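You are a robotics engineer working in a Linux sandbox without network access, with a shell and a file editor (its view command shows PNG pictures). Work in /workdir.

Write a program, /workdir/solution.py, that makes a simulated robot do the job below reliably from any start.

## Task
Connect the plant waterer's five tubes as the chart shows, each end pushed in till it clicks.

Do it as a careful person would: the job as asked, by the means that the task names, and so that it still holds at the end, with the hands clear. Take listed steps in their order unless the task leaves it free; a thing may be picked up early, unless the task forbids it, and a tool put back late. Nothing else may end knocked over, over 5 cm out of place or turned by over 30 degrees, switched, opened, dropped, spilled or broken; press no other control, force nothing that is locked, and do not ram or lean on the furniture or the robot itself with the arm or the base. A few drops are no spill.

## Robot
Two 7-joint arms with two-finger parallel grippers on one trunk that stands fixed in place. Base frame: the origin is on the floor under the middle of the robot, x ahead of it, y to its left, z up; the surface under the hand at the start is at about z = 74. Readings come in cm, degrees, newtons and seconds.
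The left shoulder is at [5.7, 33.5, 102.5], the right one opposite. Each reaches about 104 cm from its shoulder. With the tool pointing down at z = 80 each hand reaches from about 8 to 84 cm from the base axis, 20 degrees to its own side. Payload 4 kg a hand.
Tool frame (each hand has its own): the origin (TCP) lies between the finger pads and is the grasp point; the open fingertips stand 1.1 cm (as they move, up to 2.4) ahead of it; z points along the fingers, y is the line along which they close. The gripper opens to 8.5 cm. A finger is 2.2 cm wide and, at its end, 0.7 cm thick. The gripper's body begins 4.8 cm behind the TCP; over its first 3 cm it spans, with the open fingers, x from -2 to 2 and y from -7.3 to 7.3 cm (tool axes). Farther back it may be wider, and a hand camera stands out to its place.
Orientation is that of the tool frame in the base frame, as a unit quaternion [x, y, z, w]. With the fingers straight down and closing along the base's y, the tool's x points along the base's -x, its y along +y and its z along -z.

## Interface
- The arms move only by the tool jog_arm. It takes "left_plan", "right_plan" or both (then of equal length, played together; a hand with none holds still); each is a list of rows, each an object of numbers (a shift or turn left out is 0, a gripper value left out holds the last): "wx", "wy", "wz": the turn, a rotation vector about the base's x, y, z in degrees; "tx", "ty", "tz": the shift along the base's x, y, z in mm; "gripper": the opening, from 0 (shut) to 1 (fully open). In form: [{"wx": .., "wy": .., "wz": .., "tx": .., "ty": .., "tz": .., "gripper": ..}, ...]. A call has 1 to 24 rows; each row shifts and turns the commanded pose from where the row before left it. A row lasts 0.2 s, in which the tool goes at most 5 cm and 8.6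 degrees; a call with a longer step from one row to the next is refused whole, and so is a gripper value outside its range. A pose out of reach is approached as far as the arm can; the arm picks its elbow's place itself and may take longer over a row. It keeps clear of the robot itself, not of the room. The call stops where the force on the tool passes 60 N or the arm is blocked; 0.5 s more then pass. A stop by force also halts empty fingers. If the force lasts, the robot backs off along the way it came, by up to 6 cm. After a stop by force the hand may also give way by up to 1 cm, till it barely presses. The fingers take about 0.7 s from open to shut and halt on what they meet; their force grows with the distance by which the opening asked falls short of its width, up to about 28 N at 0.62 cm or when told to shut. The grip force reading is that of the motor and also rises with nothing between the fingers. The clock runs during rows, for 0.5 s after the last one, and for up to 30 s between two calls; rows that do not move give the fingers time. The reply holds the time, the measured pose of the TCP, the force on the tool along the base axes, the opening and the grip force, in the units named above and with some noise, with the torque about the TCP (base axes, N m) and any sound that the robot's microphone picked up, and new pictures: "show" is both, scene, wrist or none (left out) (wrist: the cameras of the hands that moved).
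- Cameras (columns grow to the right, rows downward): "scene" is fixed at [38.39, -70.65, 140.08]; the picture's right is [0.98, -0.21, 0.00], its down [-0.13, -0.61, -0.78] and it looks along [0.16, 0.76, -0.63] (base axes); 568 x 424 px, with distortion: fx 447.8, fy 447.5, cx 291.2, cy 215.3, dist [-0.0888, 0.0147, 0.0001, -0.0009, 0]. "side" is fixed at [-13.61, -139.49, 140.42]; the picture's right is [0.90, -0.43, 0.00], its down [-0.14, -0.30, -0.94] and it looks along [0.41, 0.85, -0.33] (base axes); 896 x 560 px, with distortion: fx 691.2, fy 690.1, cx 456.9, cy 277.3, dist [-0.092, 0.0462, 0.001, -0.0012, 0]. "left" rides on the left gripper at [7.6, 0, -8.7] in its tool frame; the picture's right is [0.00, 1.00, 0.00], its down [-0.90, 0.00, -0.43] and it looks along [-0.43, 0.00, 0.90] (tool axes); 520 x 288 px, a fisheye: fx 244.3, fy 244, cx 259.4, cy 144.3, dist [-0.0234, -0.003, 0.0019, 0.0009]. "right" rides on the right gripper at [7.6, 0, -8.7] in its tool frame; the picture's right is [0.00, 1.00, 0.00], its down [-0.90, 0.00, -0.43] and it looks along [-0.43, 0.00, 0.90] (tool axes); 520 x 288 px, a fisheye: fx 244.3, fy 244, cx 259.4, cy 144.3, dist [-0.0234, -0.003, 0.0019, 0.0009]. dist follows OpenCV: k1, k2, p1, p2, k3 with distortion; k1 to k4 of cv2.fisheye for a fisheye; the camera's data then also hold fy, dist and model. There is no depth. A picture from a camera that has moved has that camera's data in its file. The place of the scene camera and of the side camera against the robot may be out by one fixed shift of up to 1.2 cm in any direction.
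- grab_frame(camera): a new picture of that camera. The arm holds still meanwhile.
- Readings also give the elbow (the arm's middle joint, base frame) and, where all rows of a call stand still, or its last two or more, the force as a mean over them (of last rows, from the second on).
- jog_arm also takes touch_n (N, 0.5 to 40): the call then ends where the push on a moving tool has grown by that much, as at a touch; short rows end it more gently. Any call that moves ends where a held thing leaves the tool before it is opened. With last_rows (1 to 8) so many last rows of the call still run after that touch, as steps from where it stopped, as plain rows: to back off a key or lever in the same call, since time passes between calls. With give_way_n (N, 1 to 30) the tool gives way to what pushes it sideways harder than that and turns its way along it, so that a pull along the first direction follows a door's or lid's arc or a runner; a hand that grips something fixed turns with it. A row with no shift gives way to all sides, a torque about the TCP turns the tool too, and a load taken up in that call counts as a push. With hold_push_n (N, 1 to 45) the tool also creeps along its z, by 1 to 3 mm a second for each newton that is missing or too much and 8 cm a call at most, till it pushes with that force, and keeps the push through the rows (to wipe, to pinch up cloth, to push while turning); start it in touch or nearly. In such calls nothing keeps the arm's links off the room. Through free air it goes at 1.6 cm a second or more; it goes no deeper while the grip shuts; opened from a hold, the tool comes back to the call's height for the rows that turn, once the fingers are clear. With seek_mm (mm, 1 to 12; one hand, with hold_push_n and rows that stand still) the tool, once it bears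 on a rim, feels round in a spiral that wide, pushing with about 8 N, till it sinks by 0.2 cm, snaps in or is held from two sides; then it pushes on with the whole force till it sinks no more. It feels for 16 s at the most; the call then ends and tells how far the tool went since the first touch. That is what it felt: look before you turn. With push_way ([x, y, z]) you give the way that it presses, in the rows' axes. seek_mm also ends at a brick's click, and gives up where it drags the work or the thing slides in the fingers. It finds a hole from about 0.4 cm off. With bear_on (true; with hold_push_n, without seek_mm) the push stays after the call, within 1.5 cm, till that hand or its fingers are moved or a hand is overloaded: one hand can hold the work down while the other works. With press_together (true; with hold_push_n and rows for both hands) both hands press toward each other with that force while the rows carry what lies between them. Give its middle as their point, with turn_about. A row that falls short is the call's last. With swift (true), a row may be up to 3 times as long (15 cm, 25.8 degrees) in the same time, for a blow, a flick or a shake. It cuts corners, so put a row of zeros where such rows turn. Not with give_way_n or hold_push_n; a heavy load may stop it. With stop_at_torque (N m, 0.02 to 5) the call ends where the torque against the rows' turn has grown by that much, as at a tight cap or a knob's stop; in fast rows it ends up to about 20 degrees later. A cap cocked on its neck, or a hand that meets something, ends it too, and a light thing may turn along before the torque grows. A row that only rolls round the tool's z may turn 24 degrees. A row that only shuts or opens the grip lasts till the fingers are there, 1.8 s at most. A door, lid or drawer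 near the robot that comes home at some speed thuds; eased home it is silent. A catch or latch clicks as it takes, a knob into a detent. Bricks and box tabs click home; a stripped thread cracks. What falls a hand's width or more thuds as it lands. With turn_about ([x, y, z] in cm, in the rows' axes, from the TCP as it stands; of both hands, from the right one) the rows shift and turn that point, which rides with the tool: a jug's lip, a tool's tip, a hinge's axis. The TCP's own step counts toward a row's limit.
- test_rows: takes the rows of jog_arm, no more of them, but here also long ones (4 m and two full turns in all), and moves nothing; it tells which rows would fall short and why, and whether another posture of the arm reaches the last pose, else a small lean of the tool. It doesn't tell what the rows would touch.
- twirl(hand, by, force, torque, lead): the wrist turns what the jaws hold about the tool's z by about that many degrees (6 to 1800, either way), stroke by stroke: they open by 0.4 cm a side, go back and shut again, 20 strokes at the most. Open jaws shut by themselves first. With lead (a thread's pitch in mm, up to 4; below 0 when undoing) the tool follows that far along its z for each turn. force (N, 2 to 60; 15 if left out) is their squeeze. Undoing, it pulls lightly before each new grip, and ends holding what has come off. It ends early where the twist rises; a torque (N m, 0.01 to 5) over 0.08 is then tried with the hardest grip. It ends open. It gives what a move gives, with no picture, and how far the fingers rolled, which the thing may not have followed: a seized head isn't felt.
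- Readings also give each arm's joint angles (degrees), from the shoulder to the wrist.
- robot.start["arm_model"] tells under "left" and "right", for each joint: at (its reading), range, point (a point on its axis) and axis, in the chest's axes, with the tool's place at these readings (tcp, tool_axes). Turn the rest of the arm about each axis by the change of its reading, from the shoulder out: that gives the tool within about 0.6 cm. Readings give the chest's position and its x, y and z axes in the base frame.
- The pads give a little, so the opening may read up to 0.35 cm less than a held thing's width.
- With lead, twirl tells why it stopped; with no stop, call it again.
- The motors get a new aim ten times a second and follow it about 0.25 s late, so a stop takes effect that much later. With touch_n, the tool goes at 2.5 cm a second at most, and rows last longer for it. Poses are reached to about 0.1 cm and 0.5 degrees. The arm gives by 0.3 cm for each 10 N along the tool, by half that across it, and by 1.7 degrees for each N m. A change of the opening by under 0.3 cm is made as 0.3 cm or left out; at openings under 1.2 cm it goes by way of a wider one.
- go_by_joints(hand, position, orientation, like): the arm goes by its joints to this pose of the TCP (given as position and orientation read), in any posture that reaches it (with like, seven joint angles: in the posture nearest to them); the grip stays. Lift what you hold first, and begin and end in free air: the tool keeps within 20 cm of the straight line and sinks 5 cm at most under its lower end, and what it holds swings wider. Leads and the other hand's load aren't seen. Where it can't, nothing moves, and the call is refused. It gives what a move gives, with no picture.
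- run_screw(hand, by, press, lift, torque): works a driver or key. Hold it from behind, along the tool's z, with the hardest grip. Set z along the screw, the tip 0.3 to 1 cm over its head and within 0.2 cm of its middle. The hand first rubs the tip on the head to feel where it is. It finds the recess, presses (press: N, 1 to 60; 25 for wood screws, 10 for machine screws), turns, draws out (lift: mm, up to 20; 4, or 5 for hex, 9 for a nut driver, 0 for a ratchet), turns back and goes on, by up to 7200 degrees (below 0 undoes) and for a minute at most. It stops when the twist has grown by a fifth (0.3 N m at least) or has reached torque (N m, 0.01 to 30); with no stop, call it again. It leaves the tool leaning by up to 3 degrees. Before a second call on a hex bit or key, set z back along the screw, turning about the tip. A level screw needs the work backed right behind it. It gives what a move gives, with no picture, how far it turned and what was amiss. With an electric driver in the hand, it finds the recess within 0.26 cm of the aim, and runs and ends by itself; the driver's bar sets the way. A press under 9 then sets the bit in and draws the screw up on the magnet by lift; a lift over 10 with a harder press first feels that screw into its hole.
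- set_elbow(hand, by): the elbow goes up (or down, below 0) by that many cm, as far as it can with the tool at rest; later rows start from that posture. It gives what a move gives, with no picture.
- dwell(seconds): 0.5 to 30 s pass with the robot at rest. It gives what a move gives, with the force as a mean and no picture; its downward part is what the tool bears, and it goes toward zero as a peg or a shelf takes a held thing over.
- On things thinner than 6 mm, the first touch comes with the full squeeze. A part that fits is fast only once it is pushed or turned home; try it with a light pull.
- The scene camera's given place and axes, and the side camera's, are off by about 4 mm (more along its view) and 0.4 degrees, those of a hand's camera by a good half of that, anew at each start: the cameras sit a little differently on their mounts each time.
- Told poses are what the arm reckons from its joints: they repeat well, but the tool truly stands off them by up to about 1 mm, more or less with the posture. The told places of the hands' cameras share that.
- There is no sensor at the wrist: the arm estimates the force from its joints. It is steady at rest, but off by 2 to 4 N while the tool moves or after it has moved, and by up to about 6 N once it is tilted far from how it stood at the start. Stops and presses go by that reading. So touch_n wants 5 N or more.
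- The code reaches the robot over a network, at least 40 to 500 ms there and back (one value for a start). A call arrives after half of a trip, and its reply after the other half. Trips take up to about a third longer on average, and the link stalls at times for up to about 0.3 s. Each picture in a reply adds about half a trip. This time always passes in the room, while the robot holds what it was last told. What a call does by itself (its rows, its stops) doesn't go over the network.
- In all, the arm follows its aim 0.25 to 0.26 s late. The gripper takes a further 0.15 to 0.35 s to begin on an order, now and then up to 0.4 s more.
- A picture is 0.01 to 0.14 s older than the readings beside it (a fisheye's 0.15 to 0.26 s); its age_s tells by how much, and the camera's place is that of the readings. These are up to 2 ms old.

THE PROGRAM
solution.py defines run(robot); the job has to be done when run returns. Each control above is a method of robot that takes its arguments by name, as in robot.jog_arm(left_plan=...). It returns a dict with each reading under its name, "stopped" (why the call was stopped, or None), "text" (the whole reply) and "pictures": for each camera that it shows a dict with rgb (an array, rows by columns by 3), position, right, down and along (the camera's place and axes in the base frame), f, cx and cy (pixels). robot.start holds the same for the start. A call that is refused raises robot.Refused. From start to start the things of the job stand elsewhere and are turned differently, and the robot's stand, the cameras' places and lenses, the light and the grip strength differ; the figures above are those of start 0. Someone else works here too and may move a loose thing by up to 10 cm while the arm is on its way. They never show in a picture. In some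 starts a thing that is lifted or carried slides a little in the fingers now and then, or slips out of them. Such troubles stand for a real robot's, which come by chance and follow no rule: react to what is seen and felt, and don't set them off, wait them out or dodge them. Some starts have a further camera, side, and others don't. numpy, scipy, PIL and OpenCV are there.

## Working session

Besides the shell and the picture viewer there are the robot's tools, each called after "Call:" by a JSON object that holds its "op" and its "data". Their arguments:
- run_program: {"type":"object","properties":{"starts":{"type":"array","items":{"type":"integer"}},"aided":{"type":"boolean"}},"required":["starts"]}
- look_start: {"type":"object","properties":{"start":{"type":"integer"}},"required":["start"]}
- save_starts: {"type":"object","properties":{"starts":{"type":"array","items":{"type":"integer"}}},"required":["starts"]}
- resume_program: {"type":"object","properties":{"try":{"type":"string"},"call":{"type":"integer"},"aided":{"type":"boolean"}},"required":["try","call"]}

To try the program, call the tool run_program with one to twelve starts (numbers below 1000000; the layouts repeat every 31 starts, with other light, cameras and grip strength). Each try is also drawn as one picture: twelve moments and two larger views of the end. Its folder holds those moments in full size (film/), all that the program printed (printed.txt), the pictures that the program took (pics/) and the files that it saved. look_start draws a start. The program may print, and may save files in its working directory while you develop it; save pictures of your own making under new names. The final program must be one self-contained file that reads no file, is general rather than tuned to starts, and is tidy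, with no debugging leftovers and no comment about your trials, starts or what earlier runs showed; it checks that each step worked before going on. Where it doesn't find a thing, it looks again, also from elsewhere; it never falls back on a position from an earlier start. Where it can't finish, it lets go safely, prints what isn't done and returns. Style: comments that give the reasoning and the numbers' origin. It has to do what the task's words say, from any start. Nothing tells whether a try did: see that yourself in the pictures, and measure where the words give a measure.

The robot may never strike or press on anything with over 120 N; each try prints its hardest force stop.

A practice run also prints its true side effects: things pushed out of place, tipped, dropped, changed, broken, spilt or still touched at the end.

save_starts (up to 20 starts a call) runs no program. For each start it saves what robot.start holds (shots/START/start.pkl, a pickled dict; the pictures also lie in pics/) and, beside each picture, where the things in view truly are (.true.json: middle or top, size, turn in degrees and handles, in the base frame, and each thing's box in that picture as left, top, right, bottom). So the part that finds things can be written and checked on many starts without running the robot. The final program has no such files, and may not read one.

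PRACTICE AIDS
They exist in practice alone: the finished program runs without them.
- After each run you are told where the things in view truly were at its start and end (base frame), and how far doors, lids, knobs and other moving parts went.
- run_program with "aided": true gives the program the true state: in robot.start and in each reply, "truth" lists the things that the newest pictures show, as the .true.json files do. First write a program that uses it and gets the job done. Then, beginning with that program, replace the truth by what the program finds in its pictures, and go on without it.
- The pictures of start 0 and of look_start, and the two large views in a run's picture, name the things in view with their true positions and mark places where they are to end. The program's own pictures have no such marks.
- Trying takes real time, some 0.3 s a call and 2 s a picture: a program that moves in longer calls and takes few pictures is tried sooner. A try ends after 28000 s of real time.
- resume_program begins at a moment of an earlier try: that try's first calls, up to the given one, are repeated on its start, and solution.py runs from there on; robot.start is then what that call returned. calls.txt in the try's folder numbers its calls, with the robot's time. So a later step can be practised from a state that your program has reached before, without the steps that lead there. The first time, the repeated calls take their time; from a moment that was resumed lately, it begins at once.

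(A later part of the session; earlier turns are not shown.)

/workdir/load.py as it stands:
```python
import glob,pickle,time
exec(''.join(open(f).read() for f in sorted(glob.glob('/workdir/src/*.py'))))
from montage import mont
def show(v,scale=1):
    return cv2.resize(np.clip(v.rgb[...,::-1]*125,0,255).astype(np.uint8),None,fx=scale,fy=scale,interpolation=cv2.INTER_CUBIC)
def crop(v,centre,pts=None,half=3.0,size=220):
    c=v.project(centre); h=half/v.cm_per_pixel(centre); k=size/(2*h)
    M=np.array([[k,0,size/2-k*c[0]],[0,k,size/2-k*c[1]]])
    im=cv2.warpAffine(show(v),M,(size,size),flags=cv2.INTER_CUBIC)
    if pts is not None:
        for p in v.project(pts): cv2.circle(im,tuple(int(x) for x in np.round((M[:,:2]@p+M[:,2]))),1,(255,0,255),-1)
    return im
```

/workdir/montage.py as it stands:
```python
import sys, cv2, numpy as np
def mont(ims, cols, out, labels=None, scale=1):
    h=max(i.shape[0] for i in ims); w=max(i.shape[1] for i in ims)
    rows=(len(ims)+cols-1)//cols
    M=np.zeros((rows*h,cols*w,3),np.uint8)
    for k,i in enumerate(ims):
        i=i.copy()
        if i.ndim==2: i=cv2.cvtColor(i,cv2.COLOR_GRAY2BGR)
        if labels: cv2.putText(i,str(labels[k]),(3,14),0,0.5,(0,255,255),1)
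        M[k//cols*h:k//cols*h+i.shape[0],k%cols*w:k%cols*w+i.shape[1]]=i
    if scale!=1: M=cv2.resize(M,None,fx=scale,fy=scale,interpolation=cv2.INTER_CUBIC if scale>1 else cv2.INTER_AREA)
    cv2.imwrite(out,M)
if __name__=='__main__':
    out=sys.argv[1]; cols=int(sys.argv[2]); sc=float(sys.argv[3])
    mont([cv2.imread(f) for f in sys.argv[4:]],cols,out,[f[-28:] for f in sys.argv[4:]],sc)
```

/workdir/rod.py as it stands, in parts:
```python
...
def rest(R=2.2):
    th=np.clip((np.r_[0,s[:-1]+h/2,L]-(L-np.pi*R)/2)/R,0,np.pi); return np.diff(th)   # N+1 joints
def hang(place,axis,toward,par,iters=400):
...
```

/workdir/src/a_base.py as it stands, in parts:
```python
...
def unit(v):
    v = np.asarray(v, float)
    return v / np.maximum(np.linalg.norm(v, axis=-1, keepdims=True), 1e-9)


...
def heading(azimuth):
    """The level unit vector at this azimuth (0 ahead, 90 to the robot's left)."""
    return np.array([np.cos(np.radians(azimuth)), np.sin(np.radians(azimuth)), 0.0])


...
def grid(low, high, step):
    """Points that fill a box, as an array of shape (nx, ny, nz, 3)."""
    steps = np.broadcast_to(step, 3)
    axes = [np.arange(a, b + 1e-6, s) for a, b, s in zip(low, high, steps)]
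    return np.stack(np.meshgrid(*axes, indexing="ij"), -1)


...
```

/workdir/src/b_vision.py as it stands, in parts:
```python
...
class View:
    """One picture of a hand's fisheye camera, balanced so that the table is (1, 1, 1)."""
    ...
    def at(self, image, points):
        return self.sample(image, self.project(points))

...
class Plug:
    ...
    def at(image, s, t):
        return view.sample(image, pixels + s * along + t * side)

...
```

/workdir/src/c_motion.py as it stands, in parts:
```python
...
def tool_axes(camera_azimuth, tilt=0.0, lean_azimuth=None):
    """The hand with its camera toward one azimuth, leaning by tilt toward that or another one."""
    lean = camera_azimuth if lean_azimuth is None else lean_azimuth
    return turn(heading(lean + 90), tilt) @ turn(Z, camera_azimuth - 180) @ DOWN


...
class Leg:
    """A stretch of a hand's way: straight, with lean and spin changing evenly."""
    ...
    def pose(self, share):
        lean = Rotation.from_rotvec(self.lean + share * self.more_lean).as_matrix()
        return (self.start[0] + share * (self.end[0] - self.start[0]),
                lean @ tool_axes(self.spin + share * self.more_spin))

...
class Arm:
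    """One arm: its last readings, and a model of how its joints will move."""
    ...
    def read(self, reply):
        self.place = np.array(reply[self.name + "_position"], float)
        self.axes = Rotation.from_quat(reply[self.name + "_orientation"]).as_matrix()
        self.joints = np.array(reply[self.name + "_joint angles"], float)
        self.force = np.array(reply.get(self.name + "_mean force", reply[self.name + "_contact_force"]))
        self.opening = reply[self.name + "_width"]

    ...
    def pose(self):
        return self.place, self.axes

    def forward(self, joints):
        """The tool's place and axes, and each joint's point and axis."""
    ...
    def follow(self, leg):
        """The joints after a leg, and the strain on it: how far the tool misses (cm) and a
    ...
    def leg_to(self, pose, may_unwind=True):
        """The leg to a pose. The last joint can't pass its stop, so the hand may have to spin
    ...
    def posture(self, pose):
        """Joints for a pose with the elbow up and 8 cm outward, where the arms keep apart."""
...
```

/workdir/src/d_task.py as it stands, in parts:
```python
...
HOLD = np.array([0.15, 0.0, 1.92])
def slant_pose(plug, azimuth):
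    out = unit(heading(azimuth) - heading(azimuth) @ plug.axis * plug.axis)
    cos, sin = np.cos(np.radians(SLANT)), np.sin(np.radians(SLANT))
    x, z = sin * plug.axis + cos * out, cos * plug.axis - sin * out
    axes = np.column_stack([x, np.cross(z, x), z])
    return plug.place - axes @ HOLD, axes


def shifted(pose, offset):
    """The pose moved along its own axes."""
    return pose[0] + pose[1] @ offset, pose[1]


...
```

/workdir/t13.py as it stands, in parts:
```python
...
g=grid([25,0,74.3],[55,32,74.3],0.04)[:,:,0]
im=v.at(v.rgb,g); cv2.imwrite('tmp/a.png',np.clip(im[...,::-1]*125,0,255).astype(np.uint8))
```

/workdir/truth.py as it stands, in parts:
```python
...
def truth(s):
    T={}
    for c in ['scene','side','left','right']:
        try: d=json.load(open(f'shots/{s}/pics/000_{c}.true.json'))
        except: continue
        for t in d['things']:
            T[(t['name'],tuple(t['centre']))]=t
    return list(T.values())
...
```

```bash
cd /workdir && cat > t14.py <<'EOF'
from rod import *
par=(70.3,97.1,0.7)
def in_tool(P,pose): return (P-pose[0])@pose[1]
def gap(P,pose):
    "least clearance of the tube to a rough hand"
    q=in_tool(P,pose); t=np.linspace(0,len(q)-1,90); q=np.stack([np.interp(t,np.arange(len(q)),q[:,k]) for k in range(3)],1)
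    def box(lo,hi): return np.linalg.norm(np.maximum(np.maximum(np.array(lo)-q,q-np.array(hi)),0),axis=1).min()
    cyl=np.hypot(np.maximum(np.hypot(q[:,0],q[:,1])-4.6,0),np.maximum(q[:,2]+10,0)).min()
    return min(box([-6.3,-2,-15],[0,2,-10]),box([-2,-7,-10],[2,7,-4.8]),cyl,box([3,-3,-14],[10.5,3,-8]))-0.25
if __name__=='__main__':
    def ax(az,down): return np.cos(np.radians(down))*heading(az)-np.sin(np.radians(down))*Z
    for A,a,tw,az,push in [(np.array([42.6,8,116.]),ax(100,30),heading(190),-85,1.2),(np.array([42.5,7.9,116.2]),ax(100,30),heading(10),190,0.1),
        (np.array([45.8,-8.2,115.9]),ax(-103,28),heading(-13),85,0.6),(np.array([44.6,-7.4,111.1]),ax(-90,57),-Z,170,0)]:
        P,pl,F=hang(A,a,tw,par); pose=slant_pose(pl,az); q=in_tool(P,pose)
        print(push,round(gap(P,pose),1),q[[17,15,13,12,11]].tolist().__repr__()[:0],*q[[17,15,13,12,11]])
    print('phase 1: holder left, back 90')
    for down in(20,30,40):
      for sgn in(1,-1):
        P,pl,F=hang(np.zeros(3),ax(90,down),sgn*X,par)
        print(down,sgn,pl.place,pl.axis*10,'bend',P[11],'gaps',[round(gap(P,slant_pose(pl,az)),1) for az in(150,180,210,240,270)],'U in tool',[ (F[:,1]@slant_pose(pl,az)[1]).round(1) for az in(180,)])
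    print('phase 2: holder az 180 (tube toward +x), U toward +y')
    for tilt in(10,0,-10,-20,-30):
        axes=tool_axes(180,tilt); a=axes@[0.574,0,0.819]
        for tw in([0,1,0],[-0.4,1,0.3],[0.4,1,-0.3]):
            P,pl,F=hang(np.zeros(3),a,axes@tw,par)
            print(tilt,tw,pl.place,pl.axis*10,'bend',P[11],'gaps',[round(gap(P,slant_pose(pl,az)),1) for az in(60,90,120,-60,-90,-120)],'own',round(gap(P[3:],(-axes@HOLD,axes)),1))
EOF
python3 t14.py
```

```text
1.2 -0.2  [-4.6 -0.2 -5.8] [-5.5 -0.4 -8.5] [ -5.8  -0.8 -11.3] [ -6.3  -1.4 -12.4] [ -7.3  -2.3 -13. ]
0.1 0.6  [-4.9 -0.6 -5.5] [-6.4 -1.4 -7.8] [ -7.6  -2.8 -10. ] [ -7.8  -3.1 -11.4] [ -7.7  -2.7 -12.7]
0.6 -0.2  [-4.6 -0.  -5.8] [-5.4 -0.1 -8.5] [ -5.6  -0.2 -11.3] [ -6.1  -0.8 -12.6] [ -6.9  -1.7 -13.3]
0 1.0  [-5.   0.5 -5.5] [-6.4  1.2 -7.8] [ -7.7   2.5 -10. ] [ -8.5   2.6 -11.2] [ -9.3   2.1 -12.2]
phase 1: holder left, back 90
20 1 [  3.9  -8.1 -19. ] [ 1.1  3.2 -9.4] bend [ -0.2 -15.8  -4.6] gaps [np.float64(0.2), np.float64(0.6), np.float64(-0.2), np.float64(-0.2), np.float64(-0.2)] U in tool [array([ 0.3,  0.9, -0.2])]
20 -1 [ -3.9  -8.1 -19. ] [-1.1  3.2 -9.4] bend [  0.2 -15.8  -4.6] gaps [np.float64(2.0), np.float64(1.9), np.float64(0.9), np.float64(-0.2), np.float64(-0.2)] U in tool [array([-0.3,  0.9,  0.2])]
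30 1 [  4.   -8.1 -17.2] [ 0.6  3.2 -9.5] bend [  1.  -16.   -2.6] gaps [np.float64(-0.2), np.float64(0.6), np.float64(-0.2), np.float64(-0.2), np.float64(-0.2)] U in tool [array([ 0.4,  0.9, -0.3])]
30 -1 [ -4.   -8.1 -17.2] [-0.6  3.2 -9.5] bend [ -1.  -16.   -2.6] gaps [np.float64(2.0), np.float64(1.7), np.float64(0.6), np.float64(-0.2), np.float64(-0.2)] U in tool [array([-0.4,  0.9,  0.3])]
40 1 [  4.1  -8.  -15.4] [ 0.1  3.1 -9.5] bend [  2.4 -15.8  -0.5] gaps [np.float64(-0.2), np.float64(0.3), np.float64(0.2), np.float64(-0.2), np.float64(-0.2)] U in tool [array([ 0.5,  0.8, -0.4])]
40 -1 [ -4.1  -8.  -15.4] [-0.1  3.1 -9.5] bend [ -2.4 -15.8  -0.5] gaps [np.float64(2.0), np.float64(1.4), np.float64(0.3), np.float64(-0.2), np.float64(-0.2)] U in tool [array([-0.5,  0.8,  0.4])]
phase 2: holder az 180 (tube toward +x), U toward +y
10 [0, 1, 0] [  6.3   5.  -10.8] [-2.4 -1.2 -9.6] bend [12.7  6.9  4.9] gaps [np.float64(-0.2), np.float64(0.5), np.float64(1.4), np.float64(0.6), np.float64(-0.2), np.float64(-0.2)] own 3.7
10 [-0.4, 1, 0.3] [  7.3   3.8 -11.7] [-2.6 -0.8 -9.6] bend [13.8  4.9  4. ] gaps [np.float64(-0.1), np.float64(0.7), np.float64(1.7), np.float64(0.9), np.float64(0.7), np.float64(-0.2)] own 3.9
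10 [0.4, 1, -0.3] [ 5.1  5.8 -9.3] [-1.9 -1.6 -9.7] bend [10.9  8.5  6.3] gaps [np.float64(-0.2), np.float64(0.2), np.float64(1.0), np.float64(-0.2), np.float64(-0.2), np.float64(-0.2)] own 3.4
0 [0, 1, 0] [  7.3   4.5 -12.6] [-2.8 -0.7 -9.6] bend [14.5  4.8  2.7] gaps [np.float64(-0.1), np.float64(0.8), np.float64(1.8), np.float64(0.7), np.float64(-0.2), np.float64(-0.2)] own 3.8
0 [-0.4, 1, 0.3] [  7.8   3.4 -13.5] [-2.9 -0.4 -9.6] bend [15.   3.4  2. ] gaps [np.float64(0.1), np.float64(1.0), np.float64(1.9), np.float64(0.6), np.float64(1.0), np.float64(-0.2)] own 3.9
0 [0.4, 1, -0.3] [  6.6   5.2 -11.1] [-2.6 -1.  -9.6] bend [13.7  6.1  4. ] gaps [np.float64(-0.2), np.float64(0.6), np.float64(1.6), np.float64(-0.2), np.float64(-0.2), np.float64(-0.2)] own 3.7
-10 [0, 1, 0] [  7.8   4.2 -14.5] [-3.  -0.2 -9.5] bend [15.5  3.1  0.5] gaps [np.float64(0.2), np.float64(1.2), np.float64(1.9), np.float64(0.3), np.float64(0.1), np.float64(-0.2)] own 3.9
-10 [-0.4, 1, 0.3] [  8.1   3.1 -15.3] [-3.  -0.1 -9.5] bend [15.7  2.2 -0. ] gaps [np.float64(0.2), np.float64(1.3), np.float64(1.9), np.float64(0.3), np.float64(1.3), np.float64(-0.1)] own 3.9
-10 [0.4, 1, -0.3] [  7.4   4.9 -13.1] [-2.9 -0.4 -9.6] bend [15.2  4.   1.6] gaps [np.float64(0.0), np.float64(1.1), np.float64(1.9), np.float64(-0.2), np.float64(-0.2), np.float64(-0.2)] own 3.8
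-20 [0, 1, 0] [  8.1   4.  -16.3] [-3.2  0.4 -9.5] bend [15.9  1.7 -1.6] gaps [np.float64(0.4), np.float64(1.5), np.float64(2.0), np.float64(-0.0), np.float64(0.5), np.float64(-0.2)] own 3.9
-20 [-0.4, 1, 0.3] [  8.2   3.  -17. ] [-3.1  0.3 -9.5] bend [15.9  1.2 -2. ] gaps [np.float64(0.4), np.float64(1.5), np.float64(2.0), np.float64(0.0), np.float64(1.1), np.float64(0.3)] own 3.9
-20 [0.4, 1, -0.3] [  7.9   4.8 -15.1] [-3.2  0.3 -9.5] bend [15.9  2.2 -0.8] gaps [np.float64(0.4), np.float64(1.5), np.float64(2.0), np.float64(-0.2), np.float64(-0.2), np.float64(-0.2)] own 3.9
-30 [0, 1, 0] [  8.1   4.  -18.2] [-3.2  0.9 -9.4] bend [15.9  0.4 -3.6] gaps [np.float64(0.8), np.float64(1.9), np.float64(2.0), np.float64(-0.2), np.float64(0.7), np.float64(-0.1)] own 3.8
-30 [-0.4, 1, 0.3] [  8.    2.9 -18.7] [-3.2  0.6 -9.4] bend [15.9  0.4 -3.8] gaps [np.float64(0.6), np.float64(1.7), np.float64(2.0), np.float64(-0.2), np.float64(0.9), np.float64(0.8)] own 3.8
-30 [0.4, 1, -0.3] [  8.2   4.8 -17.2] [-3.2  1.  -9.4] bend [16.   0.5 -3.2] gaps [np.float64(0.9), np.float64(1.9), np.float64(2.0), np.float64(-0.2), np.float64(-0.2), np.float64(-0.2)] own 3.8
```

```bash
cd /workdir && cat t4.py; cat truth.py | head -40
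```

```text
from load import *
np.set_printoptions(precision=0,suppress=True,linewidth=170)
st=pickle.load(open('shots/0/start.pkl','rb'))
A={n:Arm(n,st) for n in('left','right')}
def posture(a,pose,out=8.0):
    best=None
    def miss(q):
        p,ax,pts,_=a.forward(q)
        o=unit(np.cross(Z,pts[5]-pts[1]))*a.side
        return np.r_[p-pose[0],20*Rotation.from_matrix(ax@pose[1].T).as_rotvec(),0.05*((pts[3]-pts[1])@o-out)]
    for q7 in(-120,0,120):
        r=least_squares(miss,[0,35,-30,85,10,70,q7],bounds=(a.limit[:,0]+4,a.limit[:,1]-4),max_nfev=40)
        if best is None or r.cost<best.cost-1e-4: best=r
    return best.x,best.cost
def caps(a,q):
    p,ax,pts,_=a.forward(q); out=[]
    def seg(u,v,r,n=6):
        for t in np.linspace(0,1,n): out.append(np.r_[u+t*(v-u),r])
    seg(pts[1],pts[3],5,9); seg(pts[3],pts[5],4.8,8); seg(pts[5],p-14*ax[:,2],4.5)
    for y in(-3,3): seg(p+ax@[0,y,-5],p+ax@[0,y,-11],3,3); out.append(np.r_[p+ax@[-4.5,y,-12.5],2.2])
    seg(p+ax@[0,0,1],p+ax@[0,0,-3],2,3); out.append(np.r_[p+ax@[8.4,0,-9.7],2.7])
    return np.array(out)
def gap(q):
    a,b=caps(A['left'],q['left']),caps(A['right'],q['right'])
    return (np.linalg.norm(a[:,None,:3]-b[None,:,:3],axis=-1)-a[:,None,3]-b[None,:,3]).min()
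def sim(P,Hn,picker,aF,ports,verbose=True):
    H=A[Hn]; F=A['left' if Hn=='right' else 'right']; K=A[picker]; Rv=F if K is H else H
    az={H.name:180,F.name:aF}
    S=P+[-2,K.side*17,100]
    q={};pose={}
    def put(a,ps): q[a.name],c=posture(a,ps); pose[a.name]=ps
    def go(a,ps):
        best=None
        for ex in(0,360,-360):
            leg=Leg(pose[a.name],ps,ex)
            if abs(leg.more_spin)>360: continue
            j,m=a.follow(q[a.name],leg); c=m+max(abs(j[6])-165,0)
            if best is None or c<best[0]-0.2: best=(c,j,leg)
        q[a.name]=best[1]; pose[a.name]=ps; return best
    def rep(tag,*r): print(f'  {tag:8s}',q['left'],q['right'],'gap',round(gap(q),1),[(round(x[0],1),round(x[2].more_spin)) for x in r])
    put(K,(P+[0,K.side*20,76.7],tool_axes(180))); put(Rv,(P+[-5,Rv.side*15,112],tool_axes(az[Rv.name],20))); rep('pick')
    t=aF if K is H else 180+K.side*25
    r=go(K,(S-9*heading(t)+[0,0,21],tool_axes(t,10,t+180 if K is H else 90*K.side))),go(Rv,(S,tool_axes(az[Rv.name],20))); rep('phase1',*r)
    u=az[Rv.name]+180
    r=go(Rv,(S+[0,0,12],tool_axes(az[Rv.name],0))),go(K,(S+11*heading(u),tool_axes(az[K.name],20))); rep('phase2',*r)
    r=go(H,(P+ports[0],tool_axes(180,30))),go(F,(P+ports[1],tool_axes(np.sign(aF)*80,30))); rep('insert',*r)
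for P in([36,-10,0],[53,-10,0],[36,9,0],[53,9,0]):
    P=np.array(P,float)
    for col,args in dict(red=('right','right',55,([0,3.85,82.5],[11,1,84.7])),green=('left','left',-55,([0,-7.7,82.5],[11,-7,84.7])),black=('right','left',55,([0,7.7,82.5],[15,21,88]))).items():
        print(P,col); sim(P,*args)
import json,glob,pickle
def truth(s):
    T={}
    for c in ['scene','side','left','right']:
        try: d=json.load(open(f'shots/{s}/pics/000_{c}.true.json'))
        except: continue
        for t in d['things']:
            T[(t['name'],tuple(t['centre']))]=t
    return list(T.values())
if __name__=='__main__':
    for s in range(34):
        T=truth(s)
        d=pickle.load(open(f'shots/{s}/start.pkl','rb'))
        print(s, d['left_position'], d['right_position'], list(d['pictures']), sorted(set(t['name'] for t in T if 'tube' not in t['name'])))
        for col in ['black','red','yellow','blue','green']:
            print('   ',col,[(t['centre'],t['yaw'],t['tilt']) for t in T if t['name']==col+' tube connector'])
```

```bash
cd /workdir && cat > t15.py <<'EOF'
from t14 import *
np.set_printoptions(precision=0,suppress=True,linewidth=170)
st=pickle.load(open('shots/0/start.pkl','rb'))
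A={n:Arm(n,st) for n in('left','right')}; Lf,Rt=A['left'],A['right']
def caps(a,q):
    p,ax,pts,_=a.forward(q); out=[]
    def seg(u,v,r,n=6):
        for t in np.linspace(0,1,n): out.append(np.r_[u+t*(v-u),r])
    seg(pts[1],pts[3],5,9); seg(pts[3],pts[5],4.8,8); seg(pts[5],p-14*ax[:,2],4.5)
    for y in(-3,3): seg(p+ax@[0,y,-5],p+ax@[0,y,-11],3,3); out.append(np.r_[p+ax@[-4.5,y,-12.5],2.2])
    seg(p+ax@[0,0,1],p+ax@[0,0,-3],2,3); out.append(np.r_[p+ax@[8.4,0,-9.7],2.7])
    return np.array(out)
def agap():
    a,b=caps(Lf,Lf.joints),caps(Rt,Rt.joints)
    return (np.linalg.norm(a[:,None,:3]-b[None,:,:3],axis=-1)-a[:,None,3]-b[None,:,3]).min()
def sv(a):
    place,axes,points,hinges=a.forward(a.joints)
    return np.linalg.svd(np.r_[np.cross(hinges,place-points).T/20,hinges.T],compute_uv=False)[-1]
def put(a,pose): a.joints=a.posture(pose); a.place,a.axes=pose
def go(tag,a,pose,unwind=True,pr=True):
    leg=a.leg_to(pose,unwind); a.joints,s=a.follow(leg); a.place,a.axes=pose
    if pr: print(f'  {tag:8s}{a.name[0]}',a.joints,f'strain {s:.1f} sv {sv(a):.2f} gap {agap():.1f} spin {leg.more_spin:.0f}')
def sim(X1,Y1,X2,Y2,zz,sgn,black,azT=190,azK=180,h=255):
    K,T=Lf,Rt
    put(K,(np.array([45,20,76.7]),tool_axes(180))); put(T,(np.array([38,-22,112.]),tool_axes(azT,20)))
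    go('lift',K,(np.array([45,20,106.]),tool_axes(180)),pr=False)
    back=azT-90; spot=np.array([X1,Y1,zz])
    go('hold1',K,(spot+9.2*heading(back)+18.8*Z,tool_axes(back+180,30,back)))
    P,pl,F=hang(K.place+K.axes@[0,0,2],-K.axes[:,0],sgn*K.axes[:,1],par)
    for side in(-5,5): go('view1',T,shifted((spot+10.5*heading(azT)+10*Z,tool_axes(azT,35)),[0,side,0]))
    pose=slant_pose(pl,azT); go('close1',T,shifted(pose,[0,0,-6]),pr=False); go('take1',T,pose); print('    tube gap %.1f'%gap(P,pose)); U=F[:,1]@pose[1]
    if black: h,azK=h-90,azK-90
    spot=np.array([X2,Y2,zz]); axes=tool_axes(h,-3)
    go('hold2',T,(spot+7.6*heading(h)-4.4*heading(h-90)+15*Z,axes),False)
    P,pl,F=hang(T.place+T.axes@HOLD,T.axes@[0.574,0,0.819],T.axes@U,par)
    for side in(-5,5): go('view2',K,shifted((spot+7*heading(azK)+10*Z,tool_axes(azK,35)),[0,side,0]))
    pose=slant_pose(pl,azK); go('close2',K,shifted(pose,[0,0,-6]),pr=False); go('take2',K,pose); print('    tube gap %.1f'%gap(P,pose),pl.place)
if __name__=='__main__':
  for args in [(48,0,46,0,102,1,0),(48,0,46,0,102,-1,0),(54,0,50,-3,102,1,0),(54,0,50,-3,102,-1,0),(54,-5,46,0,102,1,1),(54,5,50,0,102,-1,1)]:
    print(args); sim(*args)
EOF
python3 t15.py
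```

```text
(48, 0, 46, 0, 102, 1, 0)
  hold1   l [ -7.  12. -26.  72. -21.  83.  62.] strain 0.0 sv 0.38 gap 23.7 spin 100
  view1   r [ 74.  -5.  15. 108.  32.  56. 119.] strain 0.0 sv 0.34 gap 12.4 spin 0
  view1   r [ 78.   7.  11.  96.  32.  61. 111.] strain 0.0 sv 0.38 gap 6.4 spin 0
  take1   r [ 65.   5.  25. 116.  -1.  23. 145.] strain 0.0 sv 0.16 gap 9.2 spin 0
    tube gap 1.7
  hold2   r [  -3.   50. -108.   64.   62.  116.  174.] strain 11.1 sv 0.42 gap 7.0 spin 70
  view2   l [ 37.  19. -43.  86.  48.  77.  92.] strain 0.0 sv 0.41 gap 2.2 spin -100
  view2   l [ 21.   4. -43. 100.  37.  64. 104.] strain 0.0 sv 0.32 gap 6.5 spin 0
  take2   l [ 18.  14. -35. 110.  43.  33.  94.] strain 0.0 sv 0.23 gap 4.5 spin 0
    tube gap 1.6 [ 47.  -0. 101.]
(48, 0, 46, 0, 102, -1, 0)
  hold1   l [ -7.  12. -26.  72. -21.  83.  62.] strain 0.0 sv 0.38 gap 23.7 spin 100
  view1   r [ 74.  -5.  15. 108.  32.  56. 119.] strain 0.0 sv 0.34 gap 12.4 spin 0
  view1   r [ 78.   7.  11.  96.  32.  61. 111.] strain 0.0 sv 0.38 gap 6.4 spin 0
  take1   r [ 54.  12.  18. 112.  -0.  15. 146.] strain 0.0 sv 0.14 gap 6.9 spin 0
    tube gap 0.6
  hold2   r [  -3.   50. -108.   64.   62.  116.  174.] strain 11.2 sv 0.42 gap 7.0 spin 72
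  view2   l [ 37.  19. -43.  86.  48.  77.  92.] strain 0.0 sv 0.41 gap 2.2 spin -100
  view2   l [ 21.   4. -43. 100.  37.  64. 104.] strain 0.0 sv 0.32 gap 6.5 spin 0
  take2   l [ 20.  10. -39. 110.  48.  38.  86.] strain 0.0 sv 0.24 gap 3.2 spin 0
    tube gap 1.2 [ 45.  -1. 104.]
(54, 0, 50, -3, 102, 1, 0)
  hold1   l [ -3.  20. -23.  61. -18.  86.  61.] strain 0.0 sv 0.35 gap 26.2 spin 100
  view1   r [ 74.   0.  27. 103.  26.  51. 131.] strain 0.0 sv 0.30 gap 12.4 spin 0
  view1   r [ 78.  10.  23.  92.  25.  56. 123.] strain 0.0 sv 0.34 gap 6.4 spin 0
  take1   r [ 57.  11.  25. 109. -17.  26. 165.] strain 0.0 sv 0.20 gap 9.2 spin 0
    tube gap 1.7
  hold2   r [  -8.   51. -110.   66.   66.  114.  174.] strain 16.1 sv 0.42 gap 10.6 spin 70
  view2   l [ 43.  23. -34.  78.  48.  76.  97.] strain 0.0 sv 0.41 gap 0.9 spin -100
  view2   l [ 29.  10. -35.  94.  41.  66. 104.] strain 0.0 sv 0.38 gap 5.5 spin 0
  take2   l [ 23.  19. -29. 101.  42.  34.  97.] strain 0.0 sv 0.26 gap 3.9 spin 0
    tube gap 1.6 [ 51.  -3. 101.]
(54, 0, 50, -3, 102, -1, 0)
  hold1   l [ -3.  20. -23.  61. -18.  86.  61.] strain 0.0 sv 0.35 gap 26.2 spin 100
  view1   r [ 74.   0.  27. 103.  26.  51. 131.] strain 0.0 sv 0.30 gap 12.4 spin 0
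  view1   r [ 78.  10.  23.  92.  25.  56. 123.] strain 0.0 sv 0.34 gap 6.4 spin 0
  take1   r [ 45.  18.  16. 103. -16.  17. 164.] strain 0.0 sv 0.19 gap 6.9 spin 0
    tube gap 0.6
  hold2   r [  -8.   53. -113.   66.   67.  115.  172.] strain 16.6 sv 0.43 gap 10.7 spin 72
  view2   l [ 43.  23. -34.  78.  48.  76.  97.] strain 0.0 sv 0.41 gap 0.7 spin -100
  view2   l [ 29.  10. -35.  94.  41.  66. 104.] strain 0.0 sv 0.38 gap 5.3 spin 0
  take2   l [ 27.  16. -30. 102.  48.  39.  89.] strain 0.0 sv 0.27 gap 2.3 spin 0
    tube gap 1.2 [ 49.  -4. 104.]
(54, -5, 46, 0, 102, 1, 1)
  hold1   l [  4.  22. -24.  58. -16.  84.  55.] strain 0.0 sv 0.34 gap 22.2 spin 100
  view1   r [ 71.  -5.  28. 108.  27.  50. 134.] strain 0.0 sv 0.30 gap 12.4 spin 0
  view1   r [ 76.   4.  23.  99.  27.  54. 124.] strain 0.0 sv 0.33 gap 6.4 spin 0
  take1   r [ 41.   7.  14. 113. -19.  25. 172.] strain 0.3 sv 0.18 gap 9.2 spin 0
    tube gap 1.7
  hold2   r [ 54.  19.  19.  61.  -9. 103. 128.] strain 0.0 sv 0.41 gap 4.6 spin -20
  view2   l [ 10.   7.  -3.  95. -35.  72. -94.] strain 0.0 sv 0.44 gap 4.8 spin 170
  view2   l [  9.  20.  -2.  78. -35.  77. -94.] strain 0.0 sv 0.42 gap 8.4 spin 0
  take2   l [  17.   31.   -4.   80.  -35.   76. -104.] strain 0.0 sv 0.43 gap 5.6 spin 0
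    tube gap 1.6 [ 46.  -1. 101.]
(54, 5, 50, 0, 102, -1, 1)
  hold1   l [ -9.  19. -23.  62. -20.  88.  67.] strain 0.0 sv 0.37 gap 30.4 spin 100
  view1   r [ 76.   6.  26.  97.  25.  52. 128.] strain 0.0 sv 0.32 gap 12.4 spin 0
  view1   r [ 80.  16.  24.  85.  23.  58. 123.] strain 0.0 sv 0.36 gap 6.4 spin 0
  take1   r [ 50.  22.  15.  98.  -5.  19. 149.] strain 0.0 sv 0.22 gap 6.9 spin 0
    tube gap 0.6
  hold2   r [ 50.  24.  20.  53. -11. 105. 131.] strain 0.0 sv 0.37 gap 9.3 spin -18
  view2   l [  9.  13.  -3.  89. -35.  74. -94.] strain 0.0 sv 0.44 gap 4.8 spin 170
  view2   l [  8.  26.  -2.  70. -34.  80. -95.] strain 0.0 sv 0.39 gap 8.4 spin 0
  take2   l [  12.   32.   -3.   75.  -38.   81. -102.] strain 0.0 sv 0.42 gap 4.7 spin 0
    tube gap 1.2 [ 49.   1. 104.]
```

```bash
cd /workdir && cat > t16.py <<'EOF'
from t14 import *
R0=Rotation.from_rotvec(np.outer(rest(),[0,0,1])).as_matrix()
def frame(axis,toward):
    t=-unit(axis); n=unit(toward-toward@t*t); return np.column_stack([t,n,np.cross(t,n)])
def chain(place,F0,w):
    Rw=R0@Rotation.from_rotvec(w).as_matrix(); F=F0; p=place+1.95*F0[:,0]; P=[]
    for i in range(N+1):
        F=F@Rw[i]; P.append(p); p=p+F[:,0]*(h if i<N else 1.95)
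    return np.array(P),p,F
def arch(A,a,ua,B,b,ub,w0=None):
    F0=frame(a,ua); Fe=frame(-b,ub); K=np.sqrt(np.array([par[1],par[0],par[0]])/h)
    def res(x):
        w=x.reshape(-1,3); P,p,F=chain(A,F0,w)
        return np.r_[(w*K).ravel(),30*(p-B),100*Rotation.from_matrix(F@Fe.T).as_rotvec(),np.sqrt(2*par[2]*(P[:,2].mean()-A[2]+60))]
    f=least_squares(res,np.zeros(3*(N+1)) if w0 is None else w0,max_nfev=60)
    return chain(A,F0,f.x.reshape(-1,3))[0],f.x,f.cost
if __name__=='__main__':
    import matplotlib; matplotlib.use('Agg'); import matplotlib.pyplot as plt
    fig,ax=plt.subplots(2,3,figsize=(15,9))
    for row,(dx,dy) in enumerate(((10.5,-1),(14,-6))):
        for col,v,w,zz,x,ua,ub in(('red',3.82,4.1+dy,82.9,dx,Y,-X),('y',0,12.4+dy,82.9,dx,Y,-X),('green',-7.64,-4.1+dy,82.9,dx,-Y,-X),('blue',-3.82,-12.4+dy,82.9,dx,-Y,-X),('k',7.64,21,86.3,15,Y,-X)):
            P,_,c=arch(np.array([0,v,80.7]),-Z,ua,np.array([x,w,zz]),-Z,ub); print(col,round(c,1),P[:,2].max())
            ax[row,0].plot(P[:,1],P[:,0],'.-',color=col); ax[row,1].plot(P[:,1],P[:,2],'.-',color=col); ax[row,2].plot(P[:,0],P[:,2],'.-',color=col)
    for a in ax.ravel(): a.set_aspect('equal'); a.grid()
    plt.tight_layout(); plt.savefig('tmp/a.png',dpi=70)
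EOF
time python3 t16.py
```

```text
Traceback (most recent call last):
  File "/workdir/t16.py", line 18, in <module>
    import matplotlib; matplotlib.use('Agg'); import matplotlib.pyplot as plt
    ^^^^^^^^^^^^^^^^^
ModuleNotFoundError: No module named 'matplotlib'

real	0m0.398s
user	0m0.553s
sys	0m0.029s
```

```bash
cd /workdir && python3 - <<'EOF'
s=open('t16.py').read()
i=s.index("if __name__")
s=s[:i]+'''
COL=dict(red=(0,0,220),yellow=(0,190,220),green=(0,160,0),blue=(220,60,0),black=(0,0,0))
def plot(sets,fn='tmp/a.png'):
    rows=[]
    for curves in sets:
        ims=[]
        for (i,k,oi,ok) in((1,0,-22,-6),(1,2,-22,74),(0,2,-12,74)):
            im=np.full((330,520,3),255,np.uint8)
            for g in range(-40,130,5):
                cv2.line(im,(int((g-oi)*11),0),(int((g-oi)*11),330),(225,225,225)); cv2.line(im,(0,int(330-(g-ok)*11)),(520,int(330-(g-ok)*11)),(225,225,225))
            for col,P in curves: cv2.polylines(im,[np.c_[(P[:,i]-oi)*11,330-(P[:,k]-ok)*11].astype(np.int32)],False,COL[col],4)
            ims.append(im)
        rows.append(np.hstack(ims))
    cv2.imwrite(fn,np.vstack(rows))
if __name__=='__main__':
    sets=[]
    for dx,dy,nat in((10.5,-1,0),(14,-6,0),(12,-3.5,1)):
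        cs=[]
        for col,v,w,zz,x,ua,ub in(('red',3.82,4.1+dy,82.9,dx,Y,-X),('yellow',0,12.4+dy,82.9,dx,Y,-X),('green',-7.64,-4.1+dy,82.9,dx,-Y,-X),('blue',-3.82,-12.4+dy,82.9,dx,-Y,-X),('black',7.64,21,86.3,15,Y,-X)):
            A,B=np.array([0,v,80.7]),np.array([x,w,zz])
            P,_,c=arch(A,-Z,X if nat else ua,B,-Z,ub); print(col,round(c,1),P[:,2].max()); cs.append((col,np.r_[[A],P,[B]]))
        sets.append(cs)
    plot(sets)
'''
open('t16.py','w').write(s)
EOF
time python3 t16.py
```

```text
red 55.9 97.18512897637692
yellow 58.8 96.11572356601413
green 56.5 97.07703148926049
blue 57.5 96.4874696817786
black 68.7 95.66179557355092
red 61.4 96.00515036182748
yellow 58.9 96.11789479381065
green 58.2 96.44401487474997
blue 65.8 94.26715882844894
black 68.7 95.66179557355092
red 53.1 97.0915413706944
yellow 56.5 96.51807737349372
green 52.6 97.17296127333391
blue 60.0 95.91726829370836
black 68.8 96.12748090009798
real	0m1.934s
user	0m3.593s
sys	0m0.068s
```

View /workdir/tmp/a.png

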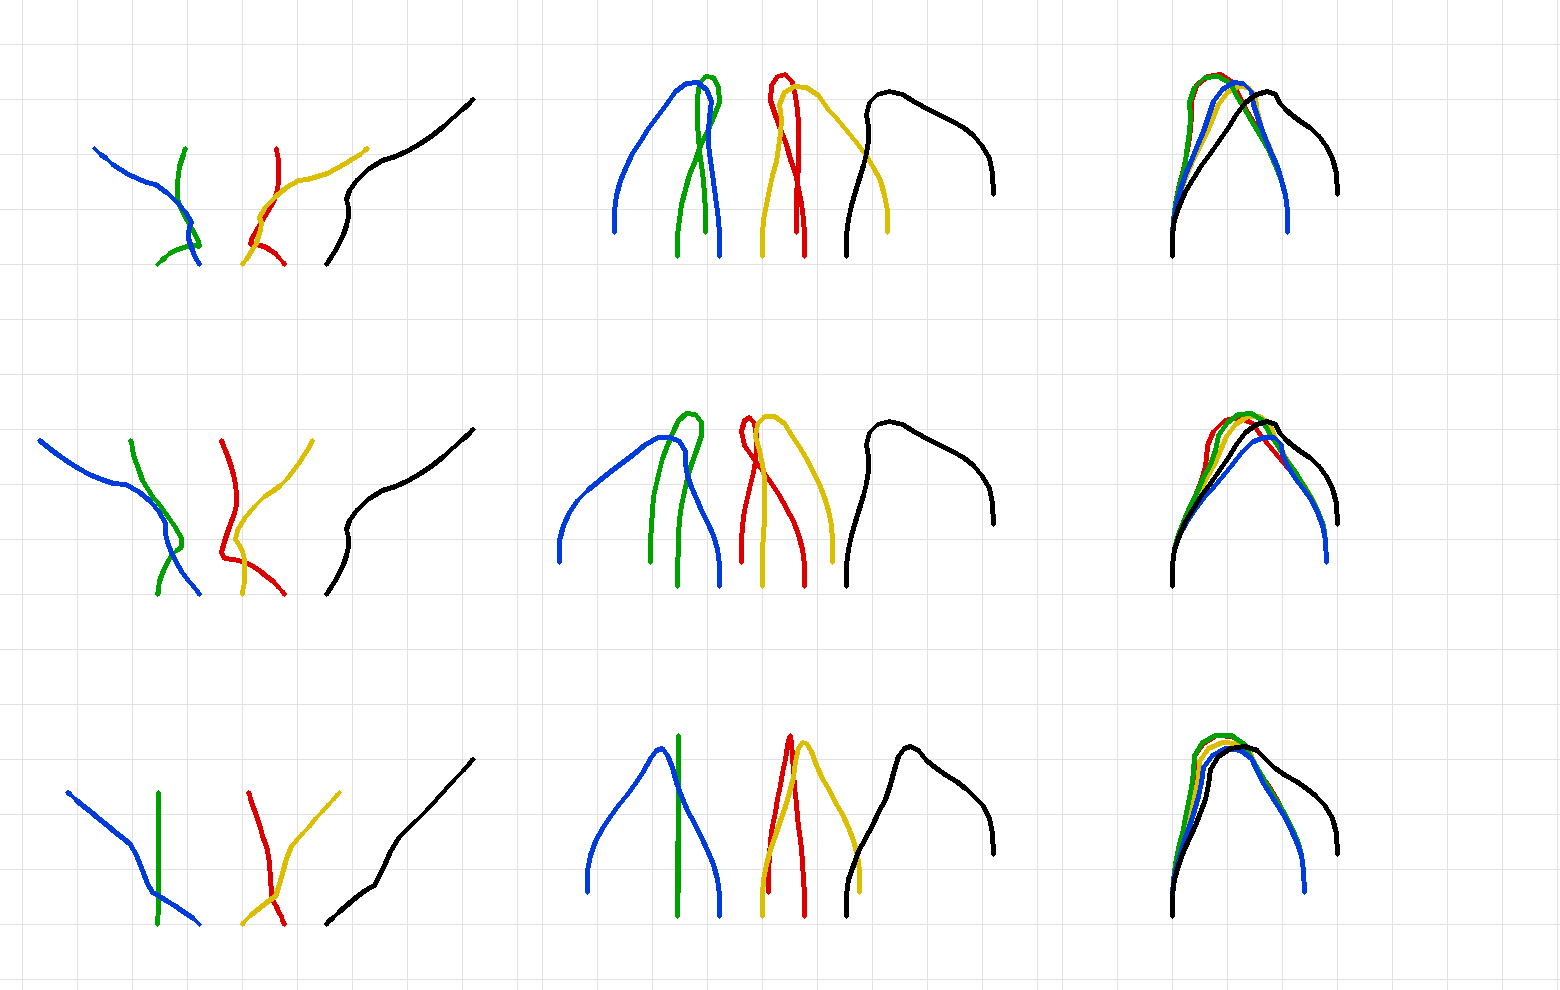

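```bash
cd /workdir && cat > t17.py <<'EOF'
from t15 import *
import t15
def go2(tag,goals,unwind=True):
    legs={a:a.leg_to(p,unwind) for a,p in goals.items()}; g=99; S={a:0 for a in goals}; m=9
    for k in range(1,9):
        for a,leg in legs.items():
            p=leg.pose(k/8); a.joints,s=a.follow(Leg(a.pose,p)); a.place,a.axes=p; S[a]+=s; m=min(m,sv(a))
        g=min(g,agap())
    print(f'  {tag:8s}',*[f'{a.name[0]}{a.joints} st {S[a]:.1f} spin {legs[a].more_spin:.0f}' for a in goals],f'sv {m:.2f} gap {g:.1f}')
def sim(spot1,spot2,sgn,black,azT,h,azK,lean=30):
    K,T=Lf,Rt; s=1
    put(K,(np.array([45,20,76.7]),tool_axes(180))); put(T,(np.array([42,-26,114.]),tool_axes(azT,20)))
    go('lift',K,(np.array([45,20,112.]),tool_axes(180)),pr=False)
    back=azT-90; spot=np.array(spot1,float)
    go2('hold1',{K:(spot+9.2*heading(back)+18.8*Z,tool_axes(back+180,lean,back))})
    P,pl,F=hang(K.place+K.axes@[0,0,2],-K.axes[:,0],sgn*K.axes[:,1],par)
    for side in(-4,4): go2('view1',{T:shifted((spot+10.5*heading(azT)+10*Z,tool_axes(azT,35)),[0,side,0])})
    pose=slant_pose(pl,azT); go2('close1',{T:shifted(pose,[0,0,-6])}); go2('take1',{T:pose}); print('    tube gap %.1f'%gap(P,pose)); U=F[:,1]@pose[1]
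    spot=np.array(spot2,float); axes=tool_axes(h,-3)
    go2('hold2',{T:(spot+7.6*heading(h)-4.4*heading(h-90)+15*Z,axes),K:(spot+7*heading(back)+5*Z,K.axes)},False)
    P,pl,F=hang(T.place+T.axes@HOLD,T.axes@[0.574,0,0.819],T.axes@U,par)
    go2('off',{K:(spot+11*heading(back)+12*Z+(0 if black else 8)*Y,K.axes)})
    go2('spin',{K:(K.place,tool_axes(azK,20))})
    for side in(-4,4): go2('view2',{K:shifted((spot+7*heading(azK)+10*Z,tool_axes(azK,35)),[0,side,0])})
    pose=slant_pose(pl,azK); go2('close2',{K:shifted(pose,[0,0,-6])}); go2('take2',{K:pose}); print('    tube gap %.1f'%gap(P,pose),pl.place)
if __name__=='__main__':
  for args in [((48,0,102),(48,0,102),1,0,275,275,180),((48,0,102),(48,0,102),-1,0,260,260,180),((52,4,102),(48,2,102),1,1,185,170,90)]:
    print(args); sim(*args)
EOF
python3 t17.py
```

```text
((48, 0, 102), (48, 0, 102), 1, 0, 275, 275, 180)
  hold1    l[ 45.  12. -25.  71.  34.  88. -72.] st 0.4 spin 185 sv 0.40 gap 17.3
  view1    r[ -24.   35.  -57.   70.   -4.   76. -109.] st 0.0 spin 0 sv 0.35 gap 11.5
  view1    r[ -36.   25.  -64.   86.  -12.   71. -105.] st 0.2 spin 0 sv 0.37 gap 6.8
  close1   r[ -12.   44.  -52.   60.   -3.   91. -121.] st 0.0 spin -5 sv 0.37 gap 7.0
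  take1    r[ -11.   44.  -52.   70.   -3.   80. -121.] st 0.1 spin -0 sv 0.37 gap 9.2
    tube gap 1.7
  hold2    r[  20.   40.  -38.   31.   28.  115. -124.] st 0.0 spin 5 l[ 43.  15. -23.  93.  38.  66. -83.] st 0.4 spin 0 sv 0.23 gap 3.3
  off      l[ 38.   1. -23.  96.  29.  72. -72.] st 0.2 spin 0 sv 0.41 gap 4.9
  spin     l[ 29.   3. -24.  90.  18.  76. 125.] st 0.1 spin -185 sv 0.41 gap 7.5
  view2    l[ 45.  16. -27.  87.  42.  71.  99.] st 0.0 spin 0 sv 0.41 gap 7.3
  view2    l[ 36.   5. -25.  98.  37.  63. 106.] st 0.1 spin 0 sv 0.38 gap 7.3
  close2   l[ 31.   5. -21. 112.  41.  33.  94.] st 0.2 spin 6 sv 0.21 gap 8.8
  take2    l[ 33.  12. -17. 113.  53.  27.  84.] st 0.1 spin 0 sv 0.18 gap 7.3
    tube gap 0.9 [ 49.   0. 101.]
((48, 0, 102), (48, 0, 102), -1, 0, 260, 260, 180)
  hold1    l[ 29.   5. -33.  80.  26.  77. -53.] st 0.4 spin 170 sv 0.36 gap 19.7
  view1    r[ -37.   27.  -67.   85.   -5.   63. -122.] st 0.0 spin 0 sv 0.28 gap 11.6
  view1    r[ -51.   17.  -77.   97.  -15.   60. -117.] st 0.3 spin -0 sv 0.28 gap 6.7
  close1   r[ -18.   40.  -59.   78.   -7.   64. -134.] st 0.0 spin -7 sv 0.32 gap 6.2
  take1    r[ -13.   42.  -58.   83.   -6.   56. -135.] st 0.1 spin 0 sv 0.39 gap 6.9
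    tube gap 0.6
  hold2    r[  17.   36.  -40.   38.   26.  113. -141.] st 0.0 spin 7 l[ 29.  10. -31. 101.  34.  55. -65.] st 0.3 spin 0 sv 0.28 gap 2.3
  off      l[ 21.  -8. -26. 103.  16.  60. -42.] st 0.4 spin 0 sv 0.32 gap 5.1
  spin     l[ 31.  -0. -17.  93.  15.  74. 130.] st 0.1 spin -170 sv 0.34 gap 9.1
  view2    l[ 48.  15. -23.  87.  41.  70. 100.] st 0.0 spin 0 sv 0.42 gap 5.4
  view2    l[ 40.   5. -21.  98.  36.  63. 107.] st 0.1 spin 0 sv 0.38 gap 5.5
  close2   l[ 37.   3. -19. 108.  36.  41.  97.] st 0.2 spin 5 sv 0.25 gap 7.2
  take2    l[ 37.  10. -17. 109.  45.  34.  90.] st 0.1 spin -0 sv 0.22 gap 5.2
    tube gap 1.0 [ 47.  -1. 104.]
((52, 4, 102), (48, 2, 102), 1, 1, 185, 170, 90)
  hold1    l[ -9.  20. -24.  62. -21.  90.  70.] st 0.2 spin 95 sv 0.37 gap 29.8
  view1    r[ 81.   7.  25.  97.  29.  58. 117.] st 0.0 spin 0 sv 0.33 gap 11.6
  view1    r[ 83.  16.  24.  85.  25.  62. 115.] st 0.1 spin 0 sv 0.35 gap 6.8
  close1   r[ 70.   5.  25. 106.   9.  34. 129.] st 0.2 spin -5 sv 0.22 gap 7.0
  take1    r[ 65.  13.  24. 107.   2.  26. 135.] st 0.1 spin 0 sv 0.21 gap 9.2
    tube gap 1.7
  hold2    r[ 55.  24.  24.  55. -12. 105. 135.] st 0.0 spin -10 l[ -7.  17. -26.  92. -23.  63.  77.] st 0.1 spin 0 sv 0.27 gap 2.9
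  off      l[-12.  13. -25.  83. -24.  77.  78.] st 0.1 spin 0 sv 0.40 gap 3.1
  spin     l[  12.   15.   -1.   76.  -19.   85. -102.] st 0.1 spin 175 sv 0.42 gap 6.2
  view2    l[  7.  11.  -2.  91. -35.  75. -91.] st 0.2 spin 0 sv 0.45 gap 5.4
  view2    l[  7.  21.  -1.  77. -35.  79. -92.] st 0.1 spin 0 sv 0.42 gap 5.5
  close2   l[  11.   31.   -2.   71.  -35.   87. -103.] st 0.1 spin 5 sv 0.42 gap 6.9
  take2    l[  14.   32.   -3.   78.  -36.   78. -101.] st 0.1 spin 0 sv 0.42 gap 5.9
    tube gap 1.5 [ 48.   1. 101.]
```

```bash
cd /workdir && cat > t18.py <<'EOF'
from load import *
from truth import truth
ims=[];lab=[]
for s in (3,4,7,9,19,25,28,13,14):
    T=truth(s); d=pickle.load(open(f'shots/{s}/start.pkl','rb'))
    C=np.array([t['centre'] for t in T if t['name'] in('black tube connector','blue tube connector','green tube connector')]).mean(0)
    v=View(d['pictures']['left']); g=grid([C[0]-20,C[1]-17,74.4],[C[0]+8,C[1]+17,74.4],0.066)[:,:,0]
    ims.append(np.clip(v.at(v.rgb,g)[...,::-1]*125,0,255).astype(np.uint8)[:420,:510]); lab.append(str(s))
    print(s,[(t['name'].split()[0],t['top_z'],min(c[2] for c in t['corners'])) for t in T if t['name'].endswith(' tube') and 'corners' in t and t['name'][:3]!='dip'])
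mont(ims,3,'tmp/a.png',lab,1.0)
EOF
python3 t18.py
```

```text
3 [('blue', 74.7, 74.2), ('black', 78.2, 74.7), ('green', 74.7, 73.9), ('red', 74.7, 74.2), ('yellow', 74.7, 74.2)]
4 [('blue', 74.8, 74.6), ('black', 74.8, 74.2), ('green', 74.7, 74.2), ('red', 74.7, 74.2), ('yellow', 75.0, 74.3)]
7 [('blue', 74.7, 74.2), ('black', 74.7, 74.2), ('green', 74.7, 74.1), ('red', 75.0, 74.3), ('yellow', 74.7, 74.2)]
9 [('blue', 74.7, 74.1), ('black', 75.3, 71.8), ('green', 74.7, 74.2), ('red', 74.7, 74.2), ('yellow', 74.7, 74.2)]
19 [('blue', 75.6, 74.7), ('black', 74.8, 74.1), ('green', 74.7, 74.2), ('red', 75.0, 74.1), ('yellow', 74.9, 74.4)]
25 [('blue', 74.7, 74.2), ('black', 74.7, 74.2), ('green', 74.9, 74.0), ('red', 75.3, 74.5), ('yellow', 74.8, 74.3)]
28 [('blue', 74.7, 74.2), ('black', 74.7, 74.2), ('green', 74.7, 74.0), ('red', 74.9, 73.8), ('yellow', 74.7, 74.2)]
13 [('blue', 74.7, 74.2), ('black', 74.7, 74.3), ('green', 74.7, 74.2), ('red', 74.7, 74.2), ('yellow', 74.7, 74.2)]
14 [('blue', 74.9, 74.3), ('black', 74.7, 74.2), ('green', 74.7, 73.8), ('red', 74.7, 74.2), ('yellow', 74.7, 74.2)]
```

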